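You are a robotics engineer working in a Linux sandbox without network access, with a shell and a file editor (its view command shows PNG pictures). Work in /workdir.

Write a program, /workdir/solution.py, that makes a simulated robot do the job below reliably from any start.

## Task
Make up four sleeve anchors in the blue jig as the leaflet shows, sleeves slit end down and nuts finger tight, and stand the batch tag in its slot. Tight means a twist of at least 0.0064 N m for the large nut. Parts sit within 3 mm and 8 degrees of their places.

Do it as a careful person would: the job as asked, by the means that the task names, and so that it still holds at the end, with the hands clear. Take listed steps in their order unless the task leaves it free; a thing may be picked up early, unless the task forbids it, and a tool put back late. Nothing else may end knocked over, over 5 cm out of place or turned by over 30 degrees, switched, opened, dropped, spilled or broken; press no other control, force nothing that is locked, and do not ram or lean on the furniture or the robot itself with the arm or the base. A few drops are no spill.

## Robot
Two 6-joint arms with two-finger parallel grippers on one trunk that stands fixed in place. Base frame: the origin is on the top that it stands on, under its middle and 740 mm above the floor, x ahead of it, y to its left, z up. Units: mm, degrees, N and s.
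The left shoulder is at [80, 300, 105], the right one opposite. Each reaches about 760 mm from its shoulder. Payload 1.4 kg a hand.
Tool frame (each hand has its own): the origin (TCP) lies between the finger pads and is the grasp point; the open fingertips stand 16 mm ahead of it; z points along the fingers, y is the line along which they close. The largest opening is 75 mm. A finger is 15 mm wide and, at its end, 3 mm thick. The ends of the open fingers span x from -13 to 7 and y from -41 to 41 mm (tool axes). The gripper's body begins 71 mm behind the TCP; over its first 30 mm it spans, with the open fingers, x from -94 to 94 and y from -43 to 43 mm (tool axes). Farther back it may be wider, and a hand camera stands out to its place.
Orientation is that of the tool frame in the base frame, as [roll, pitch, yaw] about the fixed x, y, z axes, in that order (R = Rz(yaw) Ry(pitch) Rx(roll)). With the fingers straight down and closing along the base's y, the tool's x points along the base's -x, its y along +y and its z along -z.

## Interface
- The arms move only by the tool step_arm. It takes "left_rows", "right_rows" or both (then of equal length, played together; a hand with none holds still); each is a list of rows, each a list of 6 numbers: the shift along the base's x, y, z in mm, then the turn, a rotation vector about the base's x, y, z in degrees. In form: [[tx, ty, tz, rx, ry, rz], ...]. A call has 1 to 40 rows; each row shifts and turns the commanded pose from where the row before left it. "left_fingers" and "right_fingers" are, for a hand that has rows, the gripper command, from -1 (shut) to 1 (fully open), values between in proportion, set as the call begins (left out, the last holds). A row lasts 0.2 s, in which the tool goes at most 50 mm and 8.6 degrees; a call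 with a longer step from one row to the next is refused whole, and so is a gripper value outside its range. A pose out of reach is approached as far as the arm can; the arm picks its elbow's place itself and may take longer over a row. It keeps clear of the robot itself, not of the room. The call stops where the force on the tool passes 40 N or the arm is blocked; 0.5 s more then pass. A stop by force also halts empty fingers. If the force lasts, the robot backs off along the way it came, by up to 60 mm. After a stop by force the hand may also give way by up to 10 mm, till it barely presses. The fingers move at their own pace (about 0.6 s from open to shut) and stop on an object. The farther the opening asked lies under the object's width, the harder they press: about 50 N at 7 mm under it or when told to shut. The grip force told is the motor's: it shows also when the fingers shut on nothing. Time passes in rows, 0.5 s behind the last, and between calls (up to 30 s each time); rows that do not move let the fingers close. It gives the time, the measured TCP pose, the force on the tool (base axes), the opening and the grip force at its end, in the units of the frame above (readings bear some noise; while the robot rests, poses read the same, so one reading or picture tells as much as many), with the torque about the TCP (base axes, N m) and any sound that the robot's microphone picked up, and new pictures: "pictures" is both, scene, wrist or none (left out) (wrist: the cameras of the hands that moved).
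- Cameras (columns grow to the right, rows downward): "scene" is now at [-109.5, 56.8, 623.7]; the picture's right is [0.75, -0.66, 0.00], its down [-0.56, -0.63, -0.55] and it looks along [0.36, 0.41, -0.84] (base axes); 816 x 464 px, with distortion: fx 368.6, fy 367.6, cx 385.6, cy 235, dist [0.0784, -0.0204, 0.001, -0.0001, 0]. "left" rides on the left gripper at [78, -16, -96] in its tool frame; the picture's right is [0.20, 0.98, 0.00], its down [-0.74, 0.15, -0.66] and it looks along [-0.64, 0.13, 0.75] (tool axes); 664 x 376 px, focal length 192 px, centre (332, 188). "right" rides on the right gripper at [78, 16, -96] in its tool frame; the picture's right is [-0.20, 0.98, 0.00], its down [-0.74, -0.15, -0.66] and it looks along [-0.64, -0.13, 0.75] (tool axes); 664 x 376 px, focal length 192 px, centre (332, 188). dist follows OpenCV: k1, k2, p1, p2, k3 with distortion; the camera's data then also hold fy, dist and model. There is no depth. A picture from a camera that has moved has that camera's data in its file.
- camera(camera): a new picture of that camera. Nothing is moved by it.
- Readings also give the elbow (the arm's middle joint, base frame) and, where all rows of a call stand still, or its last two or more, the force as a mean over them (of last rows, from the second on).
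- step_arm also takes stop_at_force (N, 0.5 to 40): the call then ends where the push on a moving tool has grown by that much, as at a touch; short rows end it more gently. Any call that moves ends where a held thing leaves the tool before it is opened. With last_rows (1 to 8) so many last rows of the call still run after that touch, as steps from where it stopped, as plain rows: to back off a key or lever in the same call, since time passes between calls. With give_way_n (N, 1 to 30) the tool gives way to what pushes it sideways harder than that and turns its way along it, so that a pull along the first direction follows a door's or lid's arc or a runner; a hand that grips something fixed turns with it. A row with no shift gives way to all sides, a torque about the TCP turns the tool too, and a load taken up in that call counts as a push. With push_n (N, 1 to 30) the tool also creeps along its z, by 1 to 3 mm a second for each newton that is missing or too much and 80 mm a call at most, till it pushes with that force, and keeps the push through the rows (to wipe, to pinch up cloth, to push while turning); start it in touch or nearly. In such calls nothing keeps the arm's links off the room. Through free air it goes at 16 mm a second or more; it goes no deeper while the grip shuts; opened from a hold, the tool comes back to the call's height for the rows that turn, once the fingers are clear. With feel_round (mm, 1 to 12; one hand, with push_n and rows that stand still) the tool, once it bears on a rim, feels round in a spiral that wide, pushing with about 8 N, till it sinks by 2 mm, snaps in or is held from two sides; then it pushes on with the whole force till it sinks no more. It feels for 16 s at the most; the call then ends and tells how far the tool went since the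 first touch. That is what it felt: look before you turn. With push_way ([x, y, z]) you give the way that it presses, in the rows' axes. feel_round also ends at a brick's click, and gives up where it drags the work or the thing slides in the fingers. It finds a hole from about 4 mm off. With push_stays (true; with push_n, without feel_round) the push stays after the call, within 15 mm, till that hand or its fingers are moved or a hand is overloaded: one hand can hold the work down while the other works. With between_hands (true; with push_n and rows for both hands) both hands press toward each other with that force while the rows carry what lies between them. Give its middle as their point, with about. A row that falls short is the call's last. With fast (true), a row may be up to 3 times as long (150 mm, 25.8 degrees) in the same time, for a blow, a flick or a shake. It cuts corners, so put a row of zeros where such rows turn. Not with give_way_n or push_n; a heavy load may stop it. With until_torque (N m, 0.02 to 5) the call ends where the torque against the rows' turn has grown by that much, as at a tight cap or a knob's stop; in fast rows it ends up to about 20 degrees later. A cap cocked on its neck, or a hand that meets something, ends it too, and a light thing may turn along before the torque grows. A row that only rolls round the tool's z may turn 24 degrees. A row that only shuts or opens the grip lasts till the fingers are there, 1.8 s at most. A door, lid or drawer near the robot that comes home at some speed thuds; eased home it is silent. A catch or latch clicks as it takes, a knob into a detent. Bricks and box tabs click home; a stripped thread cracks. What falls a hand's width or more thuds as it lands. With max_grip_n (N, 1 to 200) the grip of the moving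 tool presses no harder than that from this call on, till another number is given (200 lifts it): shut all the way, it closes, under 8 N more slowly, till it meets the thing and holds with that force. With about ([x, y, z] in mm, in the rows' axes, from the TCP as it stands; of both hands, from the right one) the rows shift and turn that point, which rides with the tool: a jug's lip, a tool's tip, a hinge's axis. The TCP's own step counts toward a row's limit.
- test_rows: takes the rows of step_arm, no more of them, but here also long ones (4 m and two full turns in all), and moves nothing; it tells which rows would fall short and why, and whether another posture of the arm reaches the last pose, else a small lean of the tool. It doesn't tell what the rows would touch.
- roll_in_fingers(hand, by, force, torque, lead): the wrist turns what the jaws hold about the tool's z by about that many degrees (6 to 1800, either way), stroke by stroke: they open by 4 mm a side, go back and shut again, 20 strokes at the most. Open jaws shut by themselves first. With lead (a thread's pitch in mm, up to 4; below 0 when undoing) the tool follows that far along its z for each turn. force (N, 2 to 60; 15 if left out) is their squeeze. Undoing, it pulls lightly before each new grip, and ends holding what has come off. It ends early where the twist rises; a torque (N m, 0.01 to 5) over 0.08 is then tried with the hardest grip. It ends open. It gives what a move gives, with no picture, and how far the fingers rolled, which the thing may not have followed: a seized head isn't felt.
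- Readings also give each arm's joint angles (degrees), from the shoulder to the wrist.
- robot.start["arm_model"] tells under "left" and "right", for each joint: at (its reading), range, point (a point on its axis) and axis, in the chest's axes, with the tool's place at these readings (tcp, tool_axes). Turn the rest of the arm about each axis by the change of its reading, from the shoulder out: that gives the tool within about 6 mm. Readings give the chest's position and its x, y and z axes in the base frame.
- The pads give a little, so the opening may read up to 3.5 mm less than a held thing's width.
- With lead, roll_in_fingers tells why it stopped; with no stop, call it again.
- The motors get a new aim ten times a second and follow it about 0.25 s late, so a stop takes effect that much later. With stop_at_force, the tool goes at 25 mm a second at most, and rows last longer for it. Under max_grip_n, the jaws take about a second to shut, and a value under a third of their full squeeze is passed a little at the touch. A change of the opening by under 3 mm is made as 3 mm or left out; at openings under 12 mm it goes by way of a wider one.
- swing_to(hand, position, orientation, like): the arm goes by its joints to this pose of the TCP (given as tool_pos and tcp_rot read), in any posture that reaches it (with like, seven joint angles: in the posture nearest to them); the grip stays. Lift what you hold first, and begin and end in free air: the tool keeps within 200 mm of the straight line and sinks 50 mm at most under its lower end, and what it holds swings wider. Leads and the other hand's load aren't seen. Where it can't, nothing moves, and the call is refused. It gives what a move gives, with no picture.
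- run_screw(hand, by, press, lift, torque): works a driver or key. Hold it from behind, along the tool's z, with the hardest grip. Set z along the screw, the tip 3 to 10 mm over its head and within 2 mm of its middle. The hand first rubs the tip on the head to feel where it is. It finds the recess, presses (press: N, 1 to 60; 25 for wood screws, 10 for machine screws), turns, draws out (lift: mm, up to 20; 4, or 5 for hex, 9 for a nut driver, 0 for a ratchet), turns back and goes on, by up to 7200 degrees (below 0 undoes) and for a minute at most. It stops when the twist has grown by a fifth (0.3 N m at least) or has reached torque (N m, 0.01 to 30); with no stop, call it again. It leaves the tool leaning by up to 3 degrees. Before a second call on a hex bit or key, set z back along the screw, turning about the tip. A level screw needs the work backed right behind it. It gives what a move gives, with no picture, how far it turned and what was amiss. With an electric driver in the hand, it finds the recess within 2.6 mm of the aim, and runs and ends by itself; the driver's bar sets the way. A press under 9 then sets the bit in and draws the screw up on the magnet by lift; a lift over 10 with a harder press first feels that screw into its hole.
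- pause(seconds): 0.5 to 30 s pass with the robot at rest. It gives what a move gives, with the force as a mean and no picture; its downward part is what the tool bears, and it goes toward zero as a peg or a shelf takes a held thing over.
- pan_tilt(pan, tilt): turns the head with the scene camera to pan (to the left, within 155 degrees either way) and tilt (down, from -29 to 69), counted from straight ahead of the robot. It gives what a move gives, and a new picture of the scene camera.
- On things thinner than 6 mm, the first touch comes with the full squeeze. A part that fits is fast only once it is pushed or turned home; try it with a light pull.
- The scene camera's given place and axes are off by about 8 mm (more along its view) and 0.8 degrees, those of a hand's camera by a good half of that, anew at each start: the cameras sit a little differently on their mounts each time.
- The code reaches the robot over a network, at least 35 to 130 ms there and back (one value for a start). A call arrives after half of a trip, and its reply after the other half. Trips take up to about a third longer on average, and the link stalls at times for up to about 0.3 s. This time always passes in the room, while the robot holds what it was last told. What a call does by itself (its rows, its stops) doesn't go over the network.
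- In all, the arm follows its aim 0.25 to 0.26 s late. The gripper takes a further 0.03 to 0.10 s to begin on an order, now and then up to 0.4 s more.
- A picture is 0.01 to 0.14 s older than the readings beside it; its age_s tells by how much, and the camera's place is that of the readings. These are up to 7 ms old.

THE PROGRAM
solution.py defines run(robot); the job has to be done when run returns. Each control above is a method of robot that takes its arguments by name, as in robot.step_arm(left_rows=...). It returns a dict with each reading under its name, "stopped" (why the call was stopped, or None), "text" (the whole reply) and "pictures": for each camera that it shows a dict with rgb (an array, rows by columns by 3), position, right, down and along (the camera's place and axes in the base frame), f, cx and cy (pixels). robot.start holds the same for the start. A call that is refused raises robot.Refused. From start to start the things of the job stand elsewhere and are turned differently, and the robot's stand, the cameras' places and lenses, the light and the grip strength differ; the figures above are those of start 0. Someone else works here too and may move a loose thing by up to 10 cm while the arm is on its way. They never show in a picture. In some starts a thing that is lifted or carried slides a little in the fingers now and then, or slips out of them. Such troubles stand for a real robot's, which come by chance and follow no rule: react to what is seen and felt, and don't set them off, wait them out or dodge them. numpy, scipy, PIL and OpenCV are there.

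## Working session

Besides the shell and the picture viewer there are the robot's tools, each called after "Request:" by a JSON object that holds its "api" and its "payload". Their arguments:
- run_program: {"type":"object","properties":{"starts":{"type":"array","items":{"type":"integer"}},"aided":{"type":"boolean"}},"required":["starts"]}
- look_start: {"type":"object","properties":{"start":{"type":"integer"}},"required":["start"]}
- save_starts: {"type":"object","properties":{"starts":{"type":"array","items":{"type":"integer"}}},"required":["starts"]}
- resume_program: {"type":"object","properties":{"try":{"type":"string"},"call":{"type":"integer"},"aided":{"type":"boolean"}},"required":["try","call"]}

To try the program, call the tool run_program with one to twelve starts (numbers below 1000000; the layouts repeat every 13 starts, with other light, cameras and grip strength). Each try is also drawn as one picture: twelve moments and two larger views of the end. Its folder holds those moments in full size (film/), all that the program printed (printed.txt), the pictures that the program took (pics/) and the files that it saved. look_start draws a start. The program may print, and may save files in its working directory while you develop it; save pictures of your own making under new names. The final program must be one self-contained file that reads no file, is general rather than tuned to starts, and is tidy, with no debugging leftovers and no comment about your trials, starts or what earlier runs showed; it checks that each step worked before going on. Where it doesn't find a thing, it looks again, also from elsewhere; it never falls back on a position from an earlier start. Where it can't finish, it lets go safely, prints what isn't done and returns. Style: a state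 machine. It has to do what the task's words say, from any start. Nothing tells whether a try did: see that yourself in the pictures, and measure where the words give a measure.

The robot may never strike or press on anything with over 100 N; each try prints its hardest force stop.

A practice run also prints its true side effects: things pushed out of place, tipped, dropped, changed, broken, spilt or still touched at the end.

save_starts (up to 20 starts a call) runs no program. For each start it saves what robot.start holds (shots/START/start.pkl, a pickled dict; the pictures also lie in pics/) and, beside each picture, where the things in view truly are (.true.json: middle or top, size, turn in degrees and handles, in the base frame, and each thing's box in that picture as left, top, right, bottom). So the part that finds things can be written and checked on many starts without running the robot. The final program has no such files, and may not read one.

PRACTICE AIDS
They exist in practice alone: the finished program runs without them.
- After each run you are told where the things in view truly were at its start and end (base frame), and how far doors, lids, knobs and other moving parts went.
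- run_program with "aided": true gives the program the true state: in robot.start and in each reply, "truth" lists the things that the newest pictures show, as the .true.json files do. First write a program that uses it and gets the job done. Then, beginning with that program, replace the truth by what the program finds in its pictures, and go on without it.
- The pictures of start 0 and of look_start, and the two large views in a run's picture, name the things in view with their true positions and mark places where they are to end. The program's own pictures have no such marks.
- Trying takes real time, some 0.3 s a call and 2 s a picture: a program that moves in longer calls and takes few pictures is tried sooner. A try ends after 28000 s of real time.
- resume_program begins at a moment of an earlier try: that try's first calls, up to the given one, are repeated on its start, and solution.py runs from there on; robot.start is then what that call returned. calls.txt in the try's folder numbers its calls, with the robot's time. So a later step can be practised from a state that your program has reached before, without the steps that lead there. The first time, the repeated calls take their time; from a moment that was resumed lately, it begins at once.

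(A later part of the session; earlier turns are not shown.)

```bash
cd /workdir; cat src/h_job.py
```

```text
# ---------------------------------------------------------------- the job

ANCHORS = [(0, HOLES[k]) for k in (2, 1, 3, 0)]
ORDER = [(kind, place) for kind in STACK for place in ANCHORS] + [(TAG, tuple(SLOT.mean(0)[:2]))]
FIRST_LOOK = {"jig": (170, 0), "rack": (260, -55), "board": (260, 65)}        # distance and bearing
JIG_VIEWS = ((-10, 150, 0, -50), (0, 150, 0, 45), (0, 190, 22, 20), (10, 150, 0, 0))
TOUR = (-75, -38, 0, 38, 75)                                                  # bearings that cover the table
NUDGES = [np.zeros(2)] + [radius * point[:2] for radius, count in ((1.5, 4), (3.2, 8))
                          for point in circle(0, 0, 0, 1, count)[0]]
SEEN = 0.44            # share of an outline that must be found
TIGHT = 0.0064         # N m

Site = namedtuple("Site", "block place mouth seat")                           # where a held part is to go


class GiveUp(Exception):
    """This step cannot be done."""


class Job:
    """The state machine. Each state is a method that returns the next one."""

    def __init__(self, robot):
        self.arm, self.stock = Arm(robot), Stock()
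        self.world = World(self.arm)
        self.hand = Hand(self.arm, self.world, self.stock)
        self.eye = Eye(self.hand)
        self.todo, self.failures, self.tight = list(ORDER), 0, False
        self.kind = self.place = None                  # the step in hand
        self.block = self.part = self.spot = None      # the part's pose in a block; no spot if it has gone astray
        self.grip = self.lean = None                   # the tool's pose in the part's frame
        self.site = self.turn = None                   # where the part goes next, and from which side
        self.nudge, self.hunt, self.lay_by, self.winder = np.zeros(2), None, None, None

    def run(self):
        state = self.survey
        while state:
            note(state.__name__.upper(), self.kind and self.kind.name, self.place, 't', self.arm.reply['time'])  # dev
            try:
                state = state()
            except Dropped:
                note('DROPPED', self.arm.reply['stopped'])  # dev
                state = self.lost
            except (Stopped, self.arm.robot.Refused) as why:
                note('STOPPED', why)  # dev
                self.failures += 1
                state = self.recover
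            except GiveUp as why:
                note('GIVEUP', why)  # dev
                print(f"Stopping: {why}.")
                state = self.finish

    # ------------------------------------------------------------ finding things

    def survey(self):
        hand = self.hand
        hand.travel(hand.overlook(260, 0))
        self.seek("jig")
        for (bearing, *view), fingers in zip(JIG_VIEWS, (0.3, 0.3, 0, 0)):
            middle = self.world.place("jig")[:3, 3]
            hand.travel(hand.polar(np.clip(hand.radius(middle) + 15, 170, 200), hand.bearing(middle) + bearing, *view),
                        left_fingers=fingers, look=True)
            self.eye.look("jig", 'survey')
        self.seek("board")
        self.seek("rack")
        return self.choose

    def seek(self, block):
        """Look for a block from one place after another."""
        hand, (radius, bearing) = self.hand, FIRST_LOOK[block]
        if block in self.world.found:
            bearing = hand.bearing(self.world.place(block)[:3, 3])
        for offset in (0, -30, 30, -60, 60, -90, 90):
            for distance in (radius, 190, 320) if abs(bearing + offset) < 110 else ():
                hand.travel(hand.overlook(distance, bearing + offset), look=True)
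                self.eye.look(None, 'seek')
                if self.eye.find(block):
                    return
        raise GiveUp(f"the {block} was not found")

    def choose(self):
        if not self.todo:
            return self.finish
        self.kind, self.place = self.todo[0]
        if not self.stock.kept[self.kind.name]:
            raise GiveUp(f"no {self.kind.name} is left")
        holder = self.world.place(self.kind.holder)
        self.spot = min(self.stock.kept[self.kind.name], key=lambda spot: self.hand.radius(apply(holder, [*spot, 0])))
        self.block, self.part = self.kind.holder, pose(*self.spot, self.kind.foot, rz=90)
        return self.approach

    # ------------------------------------------------------------ taking a part

    def target(self):
        """Pose of the part that is to be taken."""
        return self.world.place(self.block) @ self.part

    def approach(self):
        hand, eye, kind = self.hand, self.eye, self.kind
        middle = self.world.place(kind.holder)[:3, 3]
        radius = np.clip(hand.radius(middle) - 55, 200, 310)
        hand.travel(hand.polar(radius, hand.bearing(middle), 165, 12), left_fingers=kind.opening / 37.5 - 1, look=True)
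        eye.look(None, kind.name + ' watch')
        if not eye.find(kind.holder):
            self.seek(kind.holder)
        return self.reach

    def clear_of(self, grip, part):
        """The pose from which the open fingers come down round the part."""
        top = apply(part, self.kind.bulk.corners)[:, 2].max()
        return pose(*unit([0, 0, 1] - grip[:3, 1] * grip[2, 1]) * max(26, top + 24 - grip[2, 3])) @ grip

    def grips(self, holds):
        """Poses of the tool round the part that touch nothing else, each with its lean; the handiest first."""
        hand, kind, part, astray = self.hand, self.kind, self.target(), self.spot is None
        middle, period = apply(part, [0, 0, kind.length / 2]), {"nut": 60, "tag": 180}.get(kind.name)
        balls, bearing = hand.obstacles(middle, 45 if kind is TAG else 14), hand.bearing(middle)
        if not period:
            part = facing(part, [*unit(middle[:2] - hand.foot), -100])
        for margin in (6, 1):
            for ahead, height, lean in holds:
                options = [part @ pose(rz=yaw) @ hand_pose([ahead, 0, height], 0, lean) for yaw in range(0, 360, period or 20)]
                turns = [abs(wrap(heading(grip[:2, 1]) - 90 - bearing)) for grip in options]
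                for turn, grip in sorted(zip(turns, options), key=lambda option: option[0]):
                    short = max(0, 0.3 - hand.headroom(jaws(kind.opening), grip))
                    grip = pose(z=short) @ grip
                    if turn < (105 if astray or period else 65) and short < (3 if kind is NUT else 11) \
                            and abs(grip[2, 1]) < 0.3 and hand.fits_in(grip, kind.opening, balls, margin):
                        yield grip, lean

    def plan_grip(self):
        """Choose a grip with which the arm can lift the part and fit it, or else stand a stray rod in the rack."""
        hand, kind, part = self.hand, self.kind, self.target()
        sites = [Site("jig", self.place, kind.mouth, kind.seat)]
        if kind.rod and not self.spot:
            free = {*BOLT.spots, *SLEEVE.spots} - {*self.stock.kept["bolt"], *self.stock.kept["sleeve"]}
            sites += [Site("rack", spot, 34, kind.foot) for spot in kind.spots if spot in free]
        for self.site, room in product(sites, (10 + 3 * min(self.failures, 3), 3)):
            for grip, self.lean in self.grips(kind.holds(self.spot is None)):
                lifted = pose(z=kind.lift - kind.foot) @ grip if self.spot else self.clear_of(grip, part)
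                if hand.allows([lifted, grip], room) and self.plan_turn(in_jaws(inv(grip) @ part), room / 2):
                    note('    grip lean', self.lean, self.site.block, 'turn', wrap(heading(grip[:2, 1]) - 90 - hand.bearing(grip[:3, 3])), 'r', hand.radius(grip[:3, 3]), 'at', (inv(part) @ grip)[:3, 3])  # dev
                    self.grip, self.lay_by = inv(part) @ grip, None
                    return True
        return kind.rod and self.spot is None and self.plan_lay_by()

    def plan_lay_by(self):
        """Choose a grip across a rod that lies awkwardly, and a free place to lay it down the right way round."""
        hand, kind, part = self.hand, self.kind, self.target()
        balls, middle = hand.obstacles(), pose(z=kind.length / 2)
        places = [hand.polar(radius, bearing, kind.bulk.radius + 1, 0, turn) @ pose(ry=-90) @ inv(middle)
                  for bearing in (0, 15, -15, 30, -30, -45) for radius in (250, 215) for turn in (85, -85)]
        places = [X for X in places if hand.gap([kind.bulk], X, balls * [1, 1, 0, 1]) > 28]
        holds = [(0, kind.length * share, lean) for lean in (90, -90, 75, -75, 105, -105, 60, -60, -120, 120)
                 for share in (0.5, 0.7, 0.3)]
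        for grip, self.lean in self.grips(holds):
            if hand.allows([self.clear_of(grip, part), grip], 3):
                self.grip = inv(part) @ grip
                for self.lay_by in places:
                    down = self.lay_by @ self.grip
                    if hand.headroom(HOUSING + jaws(kind.opening), down) > -2 and hand.allows([pose(z=30) @ down, down], 5):
                        note('    lay by', self.lean, apply(self.lay_by, [0, 0, kind.length / 2]), self.lay_by[:3, 2])  # dev
                        return True
        return False

    def locate(self):
        """Measure a nut, which lies loose, or a part that has gone astray. Returns whether it is there."""
        kind = self.kind
        if kind is not NUT and self.spot:
            return True
        guesses = [self.part @ pose(rz=a) for a in range(-30, 30, 5)] if kind is NUT else [self.part]
        fit, seen = self.eye.measure(kind, self.block, guesses, shift=0.7 if self.spot else 2)
        note(f'    locate {fit.score:.2f}/{fit.count}', six(inv(self.part) @ seen), truth_at(self, kind, apply(self.target(), [0, 0, kind.length / 2])))  # dev
        if fit.score > 0.33:
            seen[2, 3] = self.part[2, 3]
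            self.part = self.part @ pose(rz=six(inv(self.part) @ seen)[5] * (kind is NUT))
            self.part[:3, 3] = seen[:3, 3]
        return fit.score > 0.25

    def reach(self):
        hand, kind = self.hand, self.kind
        for _ in range(2 if kind is NUT else 1):
            if not self.plan_grip():
                raise GiveUp(f"the {kind.name} is out of reach")
            grip = self.target() @ self.grip
            above = self.clear_of(grip, self.target())
            hand.travel(hand.highest(above, 6) if hand.joints(above) is not None else hand.highest(grip, 60),
                        left_fingers=kind.opening / 37.5 - 1, look=True)
            if self.eye.look(self.block, kind.name + ' above') < 0.42 and self.spot:
                return self.retry
            if not self.locate():
                return self.missing
        return self.take

    def take(self):
        hand, kind = self.hand, self.kind
        hand.slide(pose(z=4) @ self.target() @ self.grip, step=8, stop_at_force=15)
        hand.settle(self.target() @ self.grip, within=0.8, tries=2)
        self.eye.look(self.block, kind.name + ' around')
        if not self.locate():
            return self.missing
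        hand.settle(self.target() @ self.grip, within=0.9, tries=3)
        flat = kind is WASHER and not self.spot and hand.headroom(self.world.fingers(), self.target() @ self.grip) < 0.5
        if flat:
            hand.slide(pose(z=-3.5) @ self.target() @ self.grip, free=False)
        hand.set_fingers(0, rest=5, max_grip_n=200)
        if not kind.widths[0] < self.arm.width < kind.widths[1]:
            note('    BAD WIDTH', self.arm.width)  # dev
            hand.set_fingers(kind.opening)
            return self.missing
        hand.kind, hand.taken = kind, in_jaws(inv(self.grip) if flat else inv(self.world.tool()) @ self.target())
        hand.held, leaning = hand.taken, 3 < tilt(self.target()) < 87
        hand.doubt = spread_about(inv(hand.held)[2, 3], (0.6, 0.25, 1) if self.spot else (1.2, 0.25, 1 + kind.rod),
                                  (0.4, 4 if leaning else 1.5, 2 if kind is NUT else 0.1))
        if self.spot:
            self.stock.kept[kind.name].remove(self.spot)
        return self.lift

    def lift(self):
        hand, kind, part = self.hand, self.kind, self.target()
        way = part[:3, 2] if kind.rod and tilt(part) < 45 else np.array([0, 0, 1])
        clear = pose(*way * min(32, kind.lift - kind.foot)) @ self.world.tool()
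        if hand.joints(clear, 0.5) is not None:
            hand.slide(clear, step=6, free=False, rest=0)
        wish = max(kind.lift, kind.mouth) + 20 - hand.part()[2, 3]
        hand.slide(hand.highest(self.world.tool(), max(0, wish)), step=20, look=True)
        self.eye.look(None, kind.name + ' lifted')
        self.eye.gauge()
        return self.carry

    # ------------------------------------------------------------ fitting it

    def over(self, z, out=0, held=None):
        """The tool's pose that holds the part upright with its foot at that height over its place."""
        hand, block = self.hand, self.world.place(self.site.block)
        point = apply(block, [*self.site.place + self.nudge, z])
        point[:2] += out * unit(point[:2] - hand.foot)
        return pose(*point, rz=heading(block[:2, 0]) + self.turn) @ inv(hand.held if held is None else held)

    def plan_turn(self, held, room):
        """Choose from which side the hand comes to the site. Returns whether it can from any."""
        hand, kind, site, block = self.hand, self.kind, self.site, self.world.place(self.site.block)
        point = apply(block, [*site.place, 0])
        ahead = wrap(hand.bearing(point) - heading(block[:2, 0]))
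        if kind is TAG:
            turns = sorted((90, -90), key=lambda turn: abs(turn - ahead))
        elif kind is NUT:
            turns = ahead + np.array([30, 50, 70])
        else:
            sides = (42, -46, 30, 56, -60, 75, -75) if ahead < 2 else (-46, 42, -60, 56, 30, -75, 75)
            turns = ahead + np.array((0,) * int(self.lean < 14) + sides + (15, -25, 0, 90, -90))
        balls = hand.obstacles(point, 40 if kind is TAG else 15)
        for self.turn in turns:
            high, low = (self.over(z, held=held) for z in (site.mouth + 16, site.seat - 5))
            if hand.fits_in(pose(z=5) @ low, kind.opening, balls, 3) and hand.allows([high, low], room):
                note('    turn', self.turn - ahead, 'room', room, 'r', hand.radius(point))  # dev
                return True
        return False

    def carry(self):
        hand, kind, site, self.nudge = self.hand, self.kind, self.site, np.zeros(2)
        if self.lay_by is not None:
            return self.lay_down
        if not any(self.plan_turn(held, room) for held in (hand.held, hand.taken) for room in (10, 5, 0)):
            raise GiveUp(f"the place of the {kind.name} is out of reach")
        near = next((T for T in (self.over(site.mouth + 15, out) for out in (55, 25)) if hand.joints(T, 2.5) is not None),
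                    self.over(site.mouth + 15))
        hand.travel(hand.highest(near, 10 if site.mouth > 50 else 35), look=True)
        self.eye.look(site.block, kind.name + ' near')
        self.eye.gauge()
        return self.aim

    def aim(self):
        hand, kind, site = self.hand, self.kind, self.site
        hand.slide(self.over(site.mouth + 16), look=True)
        self.eye.look(site.block, kind.name + ' high')
        self.eye.gauge()
        hand.slide(self.over(site.mouth + 5), step=5)
        hand.settle(self.over(site.mouth + 5), hand.held[:3, 3], tries=3)
        self.eye.look(site.block, kind.name + ' hover')
        self.eye.gauge()
        return self.insert

    def lower(self, heights):
        """Lower the part through these heights until it rests on something. Returns its foot's height."""
        for z in heights:
            self.hand.slide(self.over(z), step=6, free=False, rest=0)
            foot = self.hand.part()[:3, 3]
            note('    down', z, 'err', foot - apply(self.over(z) @ self.hand.held, [0, 0, 0]), self.nudge)  # dev
            if foot[2] > z + 3.5:
                break
        return self.hand.part()[2, 3]

    def insert(self):
        hand, kind, site = self.hand, self.kind, self.site
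        for self.nudge in NUDGES[:None if self.failures else 5]:
            if self.nudge.any():
                note('    HOP')  # dev
                hand.slide(self.over(max(site.mouth, hand.part()[2, 3]) + 4), step=5, free=False, rest=0)
            hand.settle(self.over(site.mouth + 4), hand.held[:3, 3])
            foot = self.lower(site.mouth + np.array([2, 0, -2, -5, -8]))
            if kind is NUT:
                return self.start_thread if abs(foot - site.mouth) < 4 else self.retry
            if foot < site.mouth - 4:
                return self.seat
        return self.retry

    def seat(self):
        hand, kind, site, entered = self.hand, self.kind, self.site, self.nudge
        stages = {60, 42, 37, 33} if kind is SLEEVE else set()
        stages |= set(site.seat + np.array([10, 3, -1, -5, -10, -15, -20]))
        foot = self.lower(sorted((z for z in stages if z < hand.part()[2, 3] - 3), reverse=True))
        for nudge in NUDGES[1:5]:
            if foot > site.seat + 2.5:
                self.nudge = entered + nudge
                foot = self.lower([foot - 5, site.seat - 5])
        note('    seated', foot, site.seat)  # dev
        self.nudge = entered
        hand.slide(self.over(foot), free=False, rest=0)
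        return self.let_go()

    def let_go(self):
        """Open the fingers with the part at its site. Returns the next state."""
        hand, kind, site = self.hand, self.kind, self.site
        hand.kind = None
        (self.stock.fitted if site.block == "jig" else self.stock.kept)[kind.name].append(site.place)
        hand.set_fingers(kind.opening)
        if site.block == "jig":
            return self.check
        self.spot = site.place
        hand.rise()
        return self.choose

    def inspect(self):
        """Look at the part just fitted, from up to three sides. Returns its pose in the jig if it is there."""
        hand, kind, jig = self.hand, self.kind, self.world.place("jig")
        hand.rise(110 if kind is TAG else 142)
        turns = [pose()]
        views = [None] + [hand.polar(max(hand.radius(self.axis()), 150), hand.bearing(self.axis()), 146, 8, turn)
                          for turn in (-40, 40)]
        if kind is TAG:
            turns = [pose(z=28, rx=a) @ pose(z=-28, rz=-90) for a in range(-24, 25, 4)]
            views = [hand_pose(apply(jig, [*np.add(self.place, shift), 100]), heading(jig[:2, 0]) + turn, lean)
                     for *shift, turn, lean in ((0, 0, 0, 12), (20, 20, -35, 0), (45, 25, -40, 0), (70, 0, 0, 0))]
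        around = [Rod(0, 0, radius, -kind.seat, top - kind.seat, "")
                  for radius, top in {"bolt": [(23, 35)], "sleeve": [(23, 35), (6, 108)], "washer": [(6, 108)]}.get(kind.name, [])]
        guesses, found = [pose(*self.place, kind.seat + z) @ turn for z in np.arange(-2, 20, 1.5) for turn in turns], []
        for view in views:
            if view is not None:
                if hand.radius(view[:3, 3]) < 120 or not hand.allows([view], 10):
                    continue
                hand.visit(view)
            self.eye.look("jig", kind.name + ' check')
            fit, seen = self.eye.measure(kind, "jig", guesses, around)
            note(f'    inspect {fit.score:.2f}/{fit.count}', six(seen) - [*self.place, kind.seat, 0, 0, 0], truth_at(self, kind, apply(self.world.place('jig'), [*self.place, kind.seat + 20])))  # dev
            if fit.score > SEEN:
                found.append(seen)
                if self.seated(seen):
                    break
        return min(found, key=lambda seen: seen[2, 3], default=None)

    def seated(self, seen):
        return seen[2, 3] < self.kind.seat + 6 and tilt(seen) < 8

    def check(self):
        """Is the part at its place, and all the way down?"""
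        self.block, self.part, self.spot = "jig", pose(*self.place, self.kind.seat), None
        if self.kind is NUT:
            return self.check_nut
        seen = self.inspect()
        if seen is None:
            return self.not_there
        self.part = seen
        return self.judge

    def not_there(self):
        self.stock.fitted[self.kind.name].remove(self.place)
        return self.missing

    def judge(self):
        if self.seated(self.part):
            return self.advance
        note('    REFIT')  # dev
        self.stock.fitted[self.kind.name].remove(self.place)
        self.count_failure()
        return self.reach

    def advance(self):
        self.hand.rise(110 if self.kind is TAG else 142)
        self.todo.pop(0)
        self.failures, self.tight = 0, False
        return self.choose

    # ------------------------------------------------------------ running a nut down

    def axis(self):
        return apply(self.world.place("jig"), [*self.place, 0])[:2]

    def start_thread(self):
        hand, tool = self.hand, self.world.tool()
        yaw, point = heading(-tool[:2, 0]), np.r_[self.axis(), tool[2, 3]]
        hand.spin((point - [0, 0, 4], point - [0, 0, 4.6]), (yaw, yaw - 120), self.lean, step=12)
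        hand.slide(pose(z=point[2] - 0.6 - self.world.tool()[2, 3]) @ self.world.tool(), free=False, rest=0)
        return self.let_go()

    def check_nut(self):
        self.hand.rise()
        self.eye.look("jig", 'nut check')
        self.winder = Winder(self.hand, self.axis())
        if self.winder.stands_high():
            self.tight = False
            return self.run_down
        return self.advance if self.tight else self.tighten

    def run_down(self):
        winder = self.winder
        self.count_failure()
        winder.go(winder.GRIP)
        for stroke in range(winder.STROKES):
            if not winder.turn(4 if stroke < 2 else 1, 20):
                return self.not_there
            winder.let_go()
            winder.turn_back()
        return self.check_nut

    def tighten(self):
        """Turn on with the nut pressed down, until the twist that it takes is well over what is asked."""
        winder, twists = self.winder, []
        self.count_failure()
        winder.go(winder.GRIP)
        while not self.tight and len(twists) < 8:
            if not winder.turn(10, 200):
                return self.not_there
            loaded = self.hand.twist(8)
            winder.ease()
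            winder.let_go()
            twists.append(loaded - self.hand.twist(8))
            self.tight = len(twists) > 3 and np.mean(twists[-4:]) > 2 * TIGHT
            note('    twist', loaded * 100, twists[-1] * 100)  # dev
            winder.turn_back()
        return self.check_nut

    # ------------------------------------------------------------ a part that has gone astray

    def lost(self):
        """The part has slipped from the fingers. Over its place, it may have fallen into it."""
        hand = self.hand
        self.block, self.part, self.spot = "jig", inv(self.world.place("jig")) @ hand.part(), None
        hand.kind = None
        if self.site.block == "jig" and norm(self.part[:2, 3] - self.place) < 15:
            return self.let_go()
        hand.set_fingers(self.kind.opening)
        return self.missing

    def missing(self):
        """The part is not where it was thought to be."""
        self.count_failure()
        if self.spot:
            self.stock.kept[self.kind.name].remove(self.spot)
        self.spot, self.hunt = None, Search(self.world, self.kind, apply(self.target(), [0, 0, self.kind.length / 2]))
        self.hand.rise()
        return self.search

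    def sight(self, views):
        for view in views:
            self.hand.visit(view, left_fingers=-0.2)
            self.hunt.sightings.append(self.eye.sighting(self.kind))

    def close_views(self, point):
        """Low poses from which a point is seen from different sides."""
        hand, balls = self.hand, self.hand.obstacles()
        for turn in (60, 0, -60):
            yaw = hand.bearing(point) + turn
            views = (hand_pose(point + [0, 0, z], yaw, lean) @ pose(x=back)
                     for z in (65, 95, 125, 155) for lean, back in ((25, 20), (10, 0), (0, -30), (35, 50)))
            view = next((T for T in views if hand.clearance(T, balls) > 18 and hand.allows([T], 10)), None)
            if view is not None:
                yield view

    def search(self):
        """Look about where the part last was, then farther off, and take a close look at what may be it."""
        hand, hunt, kind = self.hand, self.hunt, self.kind
        radius, bearing = hand.radius(hunt.near), hand.bearing(hunt.near)
        sweeps = [[(radius - 20, bearing + offset) for offset in (0, 18, -18)]]
        sweeps += [[(180, b), (290, b + 12), (330, b - 12)] for b in sorted(TOUR, key=lambda b: abs(b - bearing))]
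        for sweep in sweeps:
            self.sight(hand.overlook(np.clip(r, 170, 340), np.clip(b, -90, 100)) for r, b in sweep)
            if sweep is sweeps[0] and self.fell_back():
                return self.choose
            point = hunt.likeliest()
            views = [] if point is None else list(self.close_views(point))
            self.sight(views)
            part = hunt.examine(point) if views else None
            note('    truth', [(t['centre'], t['yaw'], t['tilt']) for t in self.arm.reply.get('truth', []) if t['name'] == NAMES[self.kind.name] and point is not None and norm(np.array(t['centre']) - point) < 45])  # dev
            if part is not None:
                return self.found(part)
        raise GiveUp(f"a {self.kind.name} has gone astray and was not found")

    def fell_back(self):
        """Whether the part stands in its holder again; if so, it is entered there."""
        kind, kept = self.kind, self.stock.kept[self.kind.name]
        for spot in set(kind.spots) - set(kept) if kind is not NUT else ():
            if self.hunt.share(self.world.place(kind.holder) @ pose(*spot, kind.foot, rz=90)) > (0.33 if kind.rod else 0.5):
                note('    FELL BACK', spot)  # dev
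                kept.append(spot)
                return True
        return False

    def lay_down(self):
        self.part = inv(self.world.place(self.block)) @ self.lay_by
        self.put_back()
        return self.missing

    def found(self, part):
        self.block = min(BLOCKS, key=lambda block: norm(self.world.place(block)[:3, 3] - part[:3, 3]))
        if norm(part[:2, 3] - self.axis()) < 4 and tilt(part) < 8 and part[2, 3] > self.kind.seat - 6:
            self.block = "jig"
            self.stock.fitted[self.kind.name].append(self.place)
        self.part = inv(self.world.place(self.block)) @ part
        if self.place not in self.stock.fitted[self.kind.name]:
            return self.reach
        return self.check_nut if self.kind is NUT else self.judge

    # ------------------------------------------------------------ other troubles, and the end

    def count_failure(self):
        self.failures += 1
        if self.failures > 10:
            raise GiveUp(f"the {self.kind.name} could not be fitted" if self.kind else "the arm is blocked")

    def retry(self):
        self.count_failure()
        return self.recover

    def recover(self):
        """Back off, and take the step up again where it can be."""
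        if self.failures > 10:
            self.count_failure()
        hand = self.hand
        if hand.kind:
            hand.rise(self.world.tool()[2, 3] + max(10, self.site.mouth + 15 - hand.part()[2, 3]))
            return self.carry
        if self.kind is None:
            return self.survey
        hand.set_fingers(self.kind.opening)
        hand.rise()
        if self.place in self.stock.fitted[self.kind.name]:
            return self.check
        return self.choose if self.spot else self.missing

    def put_back(self):
        """Set the held part down where it was taken."""
        hand = self.hand
        grip = self.target() @ self.grip @ hand.taken @ inv(hand.held)
        grip = pose(z=max(0, -hand.headroom(self.world.fingers(), grip))) @ grip
        hand.travel(hand.highest(grip, self.kind.lift - self.kind.foot if self.spot else 40))
        try:
            hand.slide(grip, step=5, stop_at_force=8)
        finally:
            hand.kind = None
            hand.set_fingers(self.kind.opening)

    def finish(self):
        hand = self.hand
        for kind, place in self.todo:
            print(f"Not done: the {kind.name} at {place[1]:.0f} mm along the jig.")
        for step in [self.put_back] * bool(hand.kind) + [hand.rise, lambda: hand.travel(hand.polar(290, 0, 185, 15), look=True)]:
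            try:
                step()
            except (Stopped, Dropped, self.arm.robot.Refused) as why:
                print(f"While clearing the hand away: {why!r}")
        self.eye.look("jig", 'end')  # dev


def run(robot):
    robot = Spy(robot)  # dev
    try:  # dev
        Job(robot).run()  # dev
    finally:  # dev
        dump()  # dev
    return  # dev
    Job(robot).run()
```

```bash
cd /workdir; cat src/a_geo.py src/c_arm.py src/d_world.py src/e_parts.py
```

```text
import re
from collections import namedtuple
from contextlib import suppress
from copy import copy
from itertools import product

import cv2
import numpy as np
from numpy.linalg import inv, norm


# ---------------------------------------------------------------- rigid motions

def pose(x=0.0, y=0.0, z=0.0, rx=0.0, ry=0.0, rz=0.0):
    """4 x 4 matrix from a shift (mm) and a rotation vector (degrees)."""
    T = np.eye(4)
    T[:3, :3] = cv2.Rodrigues(np.radians([rx, ry, rz]))[0]
    T[:3, 3] = x, y, z
    return T


def turn_of(R):
    """Rotation vector (degrees) of a rotation by less than half a turn."""
    v = np.array([R[2, 1] - R[1, 2], R[0, 2] - R[2, 0], R[1, 0] - R[0, 1]]) / 2
    angle = np.arctan2(norm(v), (np.trace(R[:3, :3]) - 1) / 2)
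    return np.degrees(v * angle / max(norm(v), 1e-12))


def six(T):
    return np.r_[T[:3, 3], turn_of(T)]


def frame(axes, origin):
    u, _, vt = np.linalg.svd(np.array(axes, float).T)
    T = pose(*origin)
    T[:3, :3] = u @ vt
    return T


def apply(T, points):
    return np.asarray(points, float) @ T[:3, :3].T + T[:3, 3]


def unit(v):
    return v / (norm(v, axis=-1, keepdims=True) + 1e-9)


def heading(v):
    return np.degrees(np.arctan2(v[1], v[0]))


def wrap(angle, period=360):
    return (angle + period / 2) % period - period / 2


def tilt(T):
    """Angle between a pose's z axis and the upright."""
    return np.degrees(np.arccos(np.clip(T[2, 2], -1, 1)))


def facing(T, way):
    """That pose turned about its z axis till its x axis points that way as nearly as it can."""
    side = unit(np.cross(T[:3, 2], way))
    return frame([np.cross(side, T[:3, 2]), side, T[:3, 2]], T[:3, 3])


def hand_pose(point, yaw=0.0, lean=0.0):
    """Fingers down at a point, leaning outward towards the heading yaw."""
    return pose(*point, rz=yaw) @ pose(ry=180 - lean)


# ---------------------------------------------------------------- the arm

JOINTS = [0, 1, 3, 4, 5, 6]
FRICTION = 0.28        # degrees by which a moving joint trails its command
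MOST_SAG = 1.5         # degrees; a greater lag in free air means that a stop has changed the command


class Chain:
    """Kinematics of the left arm as its readings give it."""

    def __init__(self, start):
        model, chest = start["arm_model"]["left"], np.array(start["chest position"])
        self.rest = np.array(model["at"])[JOINTS]
        self.low, self.high = np.array(model["range"])[JOINTS].T
        self.low[5], self.high[5] = self.low[5] + 6, self.high[5] - 6
        self.points = np.array(model["point"])[JOINTS] + chest
        self.axes = np.array(model["axis"])[JOINTS]
        self.axes /= norm(self.axes, axis=1, keepdims=True)
        self.tool = frame(model["tool_axes"], model["tcp"] + chest)
        self.foot = self.points[0, :2]

    def links(self, q):
        T, links = np.eye(4), []
        for point, axis, angle in zip(self.points, self.axes, q - self.rest):
            T = T @ pose(*point, *axis * angle) @ pose(*-point)
            links.append(T)
        return np.array(links)

    def forward(self, q):
        return self.links(q)[-1] @ self.tool

    def inverse(self, goal, q):
        """Joint angles near q for a pose, or None where there are none."""
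        for _ in range(25):
            links = self.links(q)
            T = links[-1] @ self.tool
            miss = np.r_[goal[:3, 3] - T[:3, 3], turn_of(goal @ inv(T))]
            if norm(miss) < 1e-3:
                return q
            axes = np.einsum("kij,kj->ki", links[:, :3, :3], self.axes)
            points = np.einsum("kij,kj->ki", links[:, :3, :3], self.points) + links[:, :3, 3]
            step = np.linalg.lstsq(np.c_[np.radians(np.cross(axes, T[:3, 3] - points)), axes].T, miss, rcond=None)[0]
            q = q + step * min(1, 25 / abs(step).max())
        return None

    def margin(self, q):
        return -np.inf if q is None else min((q - self.low).min(), (self.high - q).min())


class Arm:
    """Moves the left arm through joint angles, making up for its sag and friction."""

    def __init__(self, robot):
        self.robot, self.chain = robot, Chain(robot.start)
        self.sag, self.drag = np.zeros(6), np.zeros(6)
        self.read(robot.start)
        self.command = self.q

    def read(self, reply):
        roll, pitch, yaw = reply["left_tcp_rot"]
        self.reply, self.width, self.force = reply, reply["left_gripper_width"], np.array(reply["left_ft_force"])
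        self.reading = pose(*reply["left_tool_pos"], rz=yaw) @ pose(ry=pitch) @ pose(rx=roll)
        self.q = self.chain.inverse(self.reading, np.array(reply["left_joint angles"])[JOINTS])

    def rows(self, poses):
        poses = [self.chain.forward(self.command), *poses]
        return [np.r_[b[:3, 3] - a[:3, 3], turn_of(b @ inv(a))].tolist() for a, b in zip(poses, poses[1:])]

    def permits(self, way, poses):
        """Whether the robot would take these poses, coming by way of some others."""
        short = self.robot.test_rows(left_rows=self.rows([*way, *poses])).get("left hand would fall short", "")
        return all(int(row) <= len(way) for row in re.findall(r"\d+", short.split("(")[0]))

    def follow(self, path, free=True, rest=1, **options):
        """Run through a list of joint angles, one a row; free says that nothing is touched."""
        before, last, drag, commands = self.q, self.q, self.drag, []
        for q in path:
            way = FRICTION * np.sign(q - last)
            drag = way + (drag - way) * np.exp(-abs(q - last) / 0.15)
            commands.append(np.clip(q + self.sag + drag, self.chain.low + 0.3, self.chain.high - 0.3))
            last = q
        self.read(self.robot.step_arm(left_rows=self.rows(map(self.chain.forward, commands)) + [[0] * 6] * rest, **options))
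        self.command = commands[-1] if commands else self.command
        if self.reply["stopped"] or "reach" in self.reply["text"]:
            self.command, self.drag = self.q + self.sag, np.zeros(6)
            return False
        lag = self.command - self.q
        if free and norm(self.force) < 6:
            moved = 1 - np.exp(-(np.minimum(abs(self.q - before), 3) / 0.6) ** 2)
            self.sag = self.sag + 0.6 * moved * (lag - drag - self.sag)
            self.sag = np.clip(self.sag, lag - 1.3 * FRICTION, lag + 1.3 * FRICTION)
        self.drag = np.clip(lag - self.sag, -1.3 * FRICTION, 1.3 * FRICTION)
        excess = self.sag - np.clip(self.sag, -MOST_SAG, MOST_SAG)
        self.sag, self.command = self.sag - excess, self.command - excess
        return True

    def between(self, start, goal):
        """Rows of joint angles in which every joint turns evenly."""
        travel = norm(self.chain.forward(goal)[:3, 3] - self.chain.forward(start)[:3, 3])
        count = int(max(abs(goal - start).sum() / 6.5, travel / 25, 1)) + 1
        return list(np.linspace(start, goal, count + 1)[1:])


# ---------------------------------------------------------------- the world

HOLES = (-84, -28, 28, 84)
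PEGS = (-62, -6, 50, 106)
SLOT = np.array([[-13.1, 124, 24.1], [-7.1, 124, 24.1], [-7.1, 177.1, 24.1], [-13.1, 177.1, 24.1]])
BLOCKS = {
    "jig": [Box([-23.5, -114, 0], [23.5, 114, 35.2]), Box([-23.5, -138.1, 0], [23.5, -113, 8.7]),
            Box([-23.5, 113, 0], [23.5, 184.5, 8.7]), Box([-18.5, 120.3, 8.7], [-2.5, 180.9, 24.1]),
            Marks(*(line(SLOT[k - 1], SLOT[k], (14, 2)[k % 2]) for k in range(4))),
            Marks(*(circle(0, y, 33.9, 8.26, 24) for y in HOLES))],
    "rack": [Box([-108, -52, 0], [108, 52, 34]),
             Marks(*(circle(x, y, 34, 9, 16) for x in HOLES for y in (30, -30)))],
    "board": [Box([-132, -56, 0], [132, 56, 14]), Screen([-128, -31, 14], [-112, 31, 28]),
              *(Rod(x, -28, radius, 14, top, "") for x in PEGS for radius, top in ((9, 23), (5, 28)))]}
COLOURS = {"jig": "blue", "rack": "wood", "board": "wood"}


class World:
    """One Kalman filter for the arm's errors, the camera's mount and the three blocks."""

    BASE, BEND, OFFSET, MOUNT, PLAY = slice(0, 3), slice(3, 8), slice(8, 11), slice(11, 17), slice(17, 23)
    PLACES = {"jig": slice(23, 26), "rack": slice(26, 29), "board": slice(29, 32)}
    SPREAD = np.r_[8, 1.5, 1.5, [2.2] * 5, 1, 1, 4, [5] * 3, [0.45] * 3, [0.6] * 3, [0.2] * 3, 5, 5, 1, [40, 40, 12] * 2]

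    def __init__(self, arm):
        self.arm = arm
        self.given_mount = inv(arm.reading) @ Picture(arm.reply["pictures"]["left"]).given
        self.x = np.zeros(32)
        self.P = np.diag(self.SPREAD ** 2)
        self.found, self.seen_from = set(), arm.reading

    def ends(self, x):
        """What lies before and behind the read chain, and the errors of its joints."""
        z, roll, pitch = x[self.BASE]
        foot = self.arm.chain.foot
        return (pose(*foot, z, roll, pitch) @ pose(*-foot), np.r_[0, x[self.BEND]],
                pose(*x[self.OFFSET]) @ pose(*x[self.PLAY]))

    def tool(self, x=None, q=None):
        base, bend, tip = self.ends(self.x if x is None else x)
        return base @ self.arm.chain.forward((self.arm.q if q is None else q) + bend) @ tip

    def joints(self, tool, near):
        """The joint readings at which the tool truly has that pose."""
        base, bend, tip = self.ends(self.x)
        q = self.arm.chain.inverse(inv(base) @ tool @ inv(tip), near + bend)
        return None if q is None else q - bend

    def mount(self, x=None):
        return self.given_mount @ pose(*(self.x if x is None else x)[self.MOUNT])

    def camera(self, x=None):
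        return self.tool(x) @ self.mount(x)

    def place(self, name, x=None):
        px, py, yaw = (self.x if x is None else x)[self.PLACES[name]]
        return pose(px, py, rz=yaw)

    def ground(self, points, reach=0):
        """Height of the table or the block under each point, or within reach of it."""
        height = np.zeros(points.shape[:-1])
        for name in self.found & set(BLOCKS):
            x, y, _ = np.moveaxis(apply(inv(self.place(name)), points), -1, 0)
            for box in (shape for shape in BLOCKS[name] if isinstance(shape, Box)):
                over = np.maximum.reduce([box.low[0] - x, x - box.high[0], box.low[1] - y, y - box.high[1]]) <= reach + 1e-6
                height[over] = np.maximum(height[over], box.high[2])
        return height

    def burying(self, part):
        """What hides the foot of a part that stands in a hole or a slot, in the part's frame."""
        depth = self.ground(part[None, :3, 3])[0] - part[2, 3]
        return [Rod(0, 0, 30, -9, depth, "")] if depth > 3 and tilt(part) < 45 else []

    def view(self, name, x):
        """Pose of a block, or of the hand, in the camera's frame."""
        return inv(self.mount(x)) if name == "hand" else inv(self.camera(x)) @ self.place(name, x)

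    def linear(self, name, x):
        T = self.view(name, x)
        back = inv(T)
        return T, np.array([six(back @ self.view(name, x + 1e-3 * d)) for d in np.eye(len(x))]).T / 1e-3

    def moved(self):
        """Let the filter forget what a move of the arm may have changed."""
        step = six(inv(self.seen_from) @ self.arm.reading)
        keep = 0.9 * np.exp(-(norm(step[:3]) + 3 * norm(step[3:])) / 60)
        scale, noise = np.ones(len(self.x)), np.zeros(len(self.x))
        scale[self.PLAY], noise[self.PLAY] = keep, (1 - keep ** 2) * self.SPREAD[self.PLAY] ** 2
        noise[self.PLACES["rack"]] = noise[self.PLACES["board"]] = 0.3, 0.3, 0.05
        self.x, self.P = self.x * scale, self.P * np.outer(scale, scale) + np.diag(noise)
        self.seen_from = self.arm.reading

    def loosened(self, name, place):
        """State and covariance with a block put down anew at a rough place."""
        x, P, part = self.x.copy(), self.P.copy(), self.PLACES[name]
        x[part], P[part], P[:, part] = place, 0, 0
        P[part, part] = np.diag([30, 30, 12]) ** 2
        return x, P

    def measure(self, picture, name, shapes, x, P, coarse):
        T, J = self.linear(name, x)
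        return picture.fit(shapes, T, J @ P @ J.T + 1e-3 * np.eye(6), COLOURS.get(name, "dark"), coarse)

    def absorb(self, name, fit, trust=1.0):
        prior, start = inv(self.P), self.x
        for _ in range(2):
            T, J = self.linear(name, self.x)
            pull = trust * J.T @ (fit.gradient + fit.hessian @ six(inv(fit.pose) @ T)) + prior @ (self.x - start)
            self.P = inv(prior + trust * J.T @ fit.hessian @ J)
            self.x = self.x - self.P @ pull

    def fingers(self):
        return jaws(self.arm.width)

    def see_fingers(self, picture):
        """Correct the camera's mount from the outline of the empty fingers."""
        fits = [self.measure(picture, "hand", self.fingers(), self.x, self.P, ())]
        if "hand" not in self.found:
            for shift in np.vstack([np.eye(3), -np.eye(3), np.zeros(3)]) * 8:
                x = self.x.copy()
                x[self.MOUNT][:3] += shift
                fits += [self.measure(picture, "hand", self.fingers(), x, self.P, coarse)
                         for coarse in ((20, 14, 9, 6, 4), (10, 6, 4))]
        fit = max(fits, key=lambda f: f.score)
        if fit.score > 0.78:
            self.found.add("hand")
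            self.absorb("hand", fit, 0.5)
        return fit

    def track(self, picture, name, shapes):
        """Correct the estimate from a block that is about where it was last seen."""
        fit = self.measure(picture, name, shapes, self.x, self.P, ())
        if fit.count < 60:
            return fit
        if fit.score < 0.6:
            fit = max(fit, self.measure(picture, name, shapes, self.x, self.P, (14, 9, 6, 4)), key=lambda f: f.score)
        if fit.score < 0.45 and fit.count > 150:
            doubt = self.P + np.diag(self.SPREAD ** 2) / 2
            free = self.grope(picture, name, shapes, self.x, doubt)
            if worth(free) > max(worth(fit), 0) + 0.16 * fit.count:
                note('    HEAL', name, fit.score, free.score, six(inv(fit.pose) @ free.pose))  # dev
                self.P, fit = doubt, free
        if fit.score > 0.42:
            self.absorb(name, fit)
        return fit

    def grope(self, picture, name, shapes, x, P):
        """The best of several fits that begin far off."""
        T, J = self.linear(name, x)
        return max((picture.fit(shapes, T, J @ P @ J.T, COLOURS[name], (24, 16, 10, 6, 4), (*middle, 3, 2.5, 2, 2))
                    for middle in ((), (6, 4), (12, 8, 6, 4))), key=worth)

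    def find(self, picture, name, shapes, least):
        """Look for a block anywhere on the table; a place counts if it scores better than least."""
        options = []
        for px, py, yaw in picture.search(self.camera(), shapes[0], COLOURS[name]):
            for flip in (0, 180):
                if name in self.found and abs(wrap(yaw + flip - self.x[self.PLACES[name]][2])) > 90:
                    continue
                x, P = self.loosened(name, (px, py, yaw + flip))
                fit = self.grope(picture, name, shapes, x, P)
                options.append((fit.score * min(1, fit.count / 200), fit, x, P))
        score, fit, x, P = max(options, key=lambda option: option[0], default=(0, None, None, None))
        if score <= least:
            return None
        self.x, self.P = x, P
        self.absorb(name, fit, 1 if name in self.found else 0.1)
        self.found.add(name)
        return fit


# ---------------------------------------------------------------- the parts

class Kind(namedtuple("Kind", "name holder spots foot grip opening widths leans lift mouth seat bulk outline")):
    """A sort of part. Heights are in mm. foot: in the holder; grip: of the TCP over the part's foot; lift: where
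    the foot is clear of the holder; mouth: where it meets the jig or the bolt; seat: where it ends."""

    @property
    def length(self):
        return self.bulk.corners[:, 2].max()

    @property
    def rod(self):
        return self.length > 70

    def holds(self, astray):
        """Ways to hold it, the handiest first: the TCP's place ahead of and over its foot, and the hand's lean."""
        leans, others = self.leans, []
        if astray and self.rod:
            leans += (12, 0, 42, 53, -15, -30, -45, -60)
            others = [(0, self.length - 16, lean) for lean in (62, 57, 68, 75, 80)]
        elif astray:
            leans = (0, 4, 8, 12, 16, 20)
        if self.name == "tag":
            others = [(*at, lean) for at in ((20, 52), (28, 58)) for lean in (-20, -10, 0)]
        return [(0, self.grip, lean) for lean in leans] + others


BOLT = Kind("bolt", "rack", [(u, 30) for u in HOLES], 8, 68, 30, (8.5, 13), (20, 24, 28, 32), 112, 35, 8,
            Rod(0, 0, 7, 0, 100, ""),
            [Rod(0, 0, 7.5, 0, 1.5, "bottom"), Rod(0, 0, 5.4, 1.5, 18, "sides", 2.2),
             Rod(0, 0, 5.4, 18, 54.5, "sides"), Rod(0, 0, 6, 54.5, 98.5, "sides bottom"),
             Marks(circle(0, 0, 100, 4.2))])
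SLEEVE = Kind("sleeve", "rack", [(u, -30) for u in HOLES], 8, 46, 31, (13, 17), (20, 24, 28, 32), 70, 108, 19,
              Rod(0, 0, 8, 0, 76, ""),
              [Rod(0, 0, 7.9, 0, 76, "top sides bottom"), Marks(circle(0, 0, 76, 6.6))])
WASHER = Kind("washer", "board", [(u, -28) for u in PEGS], 23, 9, 37, (19, 25), (8, 12, 16, 20), 50, 108, 95,
              Rod(0, 0, 12, 0, 2.5, ""),
              [Rod(0, 0, 11.9, 0, 2.4, "top bottom"), Marks(circle(0, 0, 2.4, 6.6))])
NUT = Kind("nut", "board", [(u, 28) for u in PEGS], 14, 17.5, 35, (16.5, 22.5), (0, 4, 8, 12, 16), 45, 108, 97.5,
           Rod(0, 0, 10.8, 0, 10, ""),
           [Hexagon(0, 0, 18.8, 0, 10, 0), Marks(circle(0, 0, 10, 6.3))])
TAG = Kind("tag", "board", [(-120, 0)], 14, 44, 16, (-1, 4), (0, 4, 8, 12), 40, 24, 9,
           Box([-25, -1, 0], [25, 1, 56]),
           [Marks(line([-25, -1, 0], [25, -1, 0], 16), line([-25, 1, 56], [25, 1, 56], 16),
                  line([-25, 1, 0], [-25, 1, 56], 18), line([25, -1, 0], [25, -1, 56], 18))])
STACK = (BOLT, SLEEVE, WASHER, NUT)


def spread_about(height, shift, turn):
    """Covariance of a part's foot when it may shift, and turn about a point at that height."""
    lever = np.eye(6)
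    lever[0, 4], lever[1, 3] = -np.radians(height), np.radians(height)
    return lever @ np.diag(np.r_[shift, turn] ** 2) @ lever.T


def best_fit(picture, shapes, guesses, spread):
    """Try every guess roughly, then refine the likeliest few."""
    rough = sorted(guesses, key=lambda guess: -worth(picture.fit(shapes, guess, spread, fine=(2.5,))))
    return max((picture.fit(shapes, guess, spread) for guess in rough[:4]), key=worth)


class Stock:
    """Where each part is: in its holder, or on one of the jig's places."""

    def __init__(self):
        self.kept = {kind.name: list(kind.spots) for kind in (*STACK, TAG)}
        self.fitted = {kind.name: [] for kind in (*STACK, TAG)}

    def standing(self, block):
        """The parts that stand in a block, each as (kind, x, y, height of its foot)."""
        if block == "jig":
            return [(kind, x, y, kind.seat) for kind in (*STACK, TAG) for x, y in self.fitted[kind.name]]
        return [(kind, x, y, kind.foot) for kind in (*STACK, TAG) if kind.holder == block
                for x, y in self.kept[kind.name]]

    def shapes(self, block):
        """A block with the parts in it. Those in the jig only hide what lies behind them."""
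        shapes = list(BLOCKS[block])
        for kind, x, y, z in self.standing(block):
            if kind is TAG:
                shapes.append(Screen([x - 2, y - 26, z], [x + 2, y + 26, z + 56]))
            elif block == "jig" or kind is NUT:
                shapes.append(Rod(x, y, kind.bulk.radius + 1, z, z + kind.bulk.top, ""))
            else:
                radius, show = {"bolt": (6, "top sides"), "sleeve": (8, "top sides"), "washer": (12, "top")}[kind.name]
                shapes.append(Rod(x, y, radius, max(z, BLOCKS[block][0].high[2]), z + kind.bulk.top - (kind is BOLT), show))
        return shapes
```

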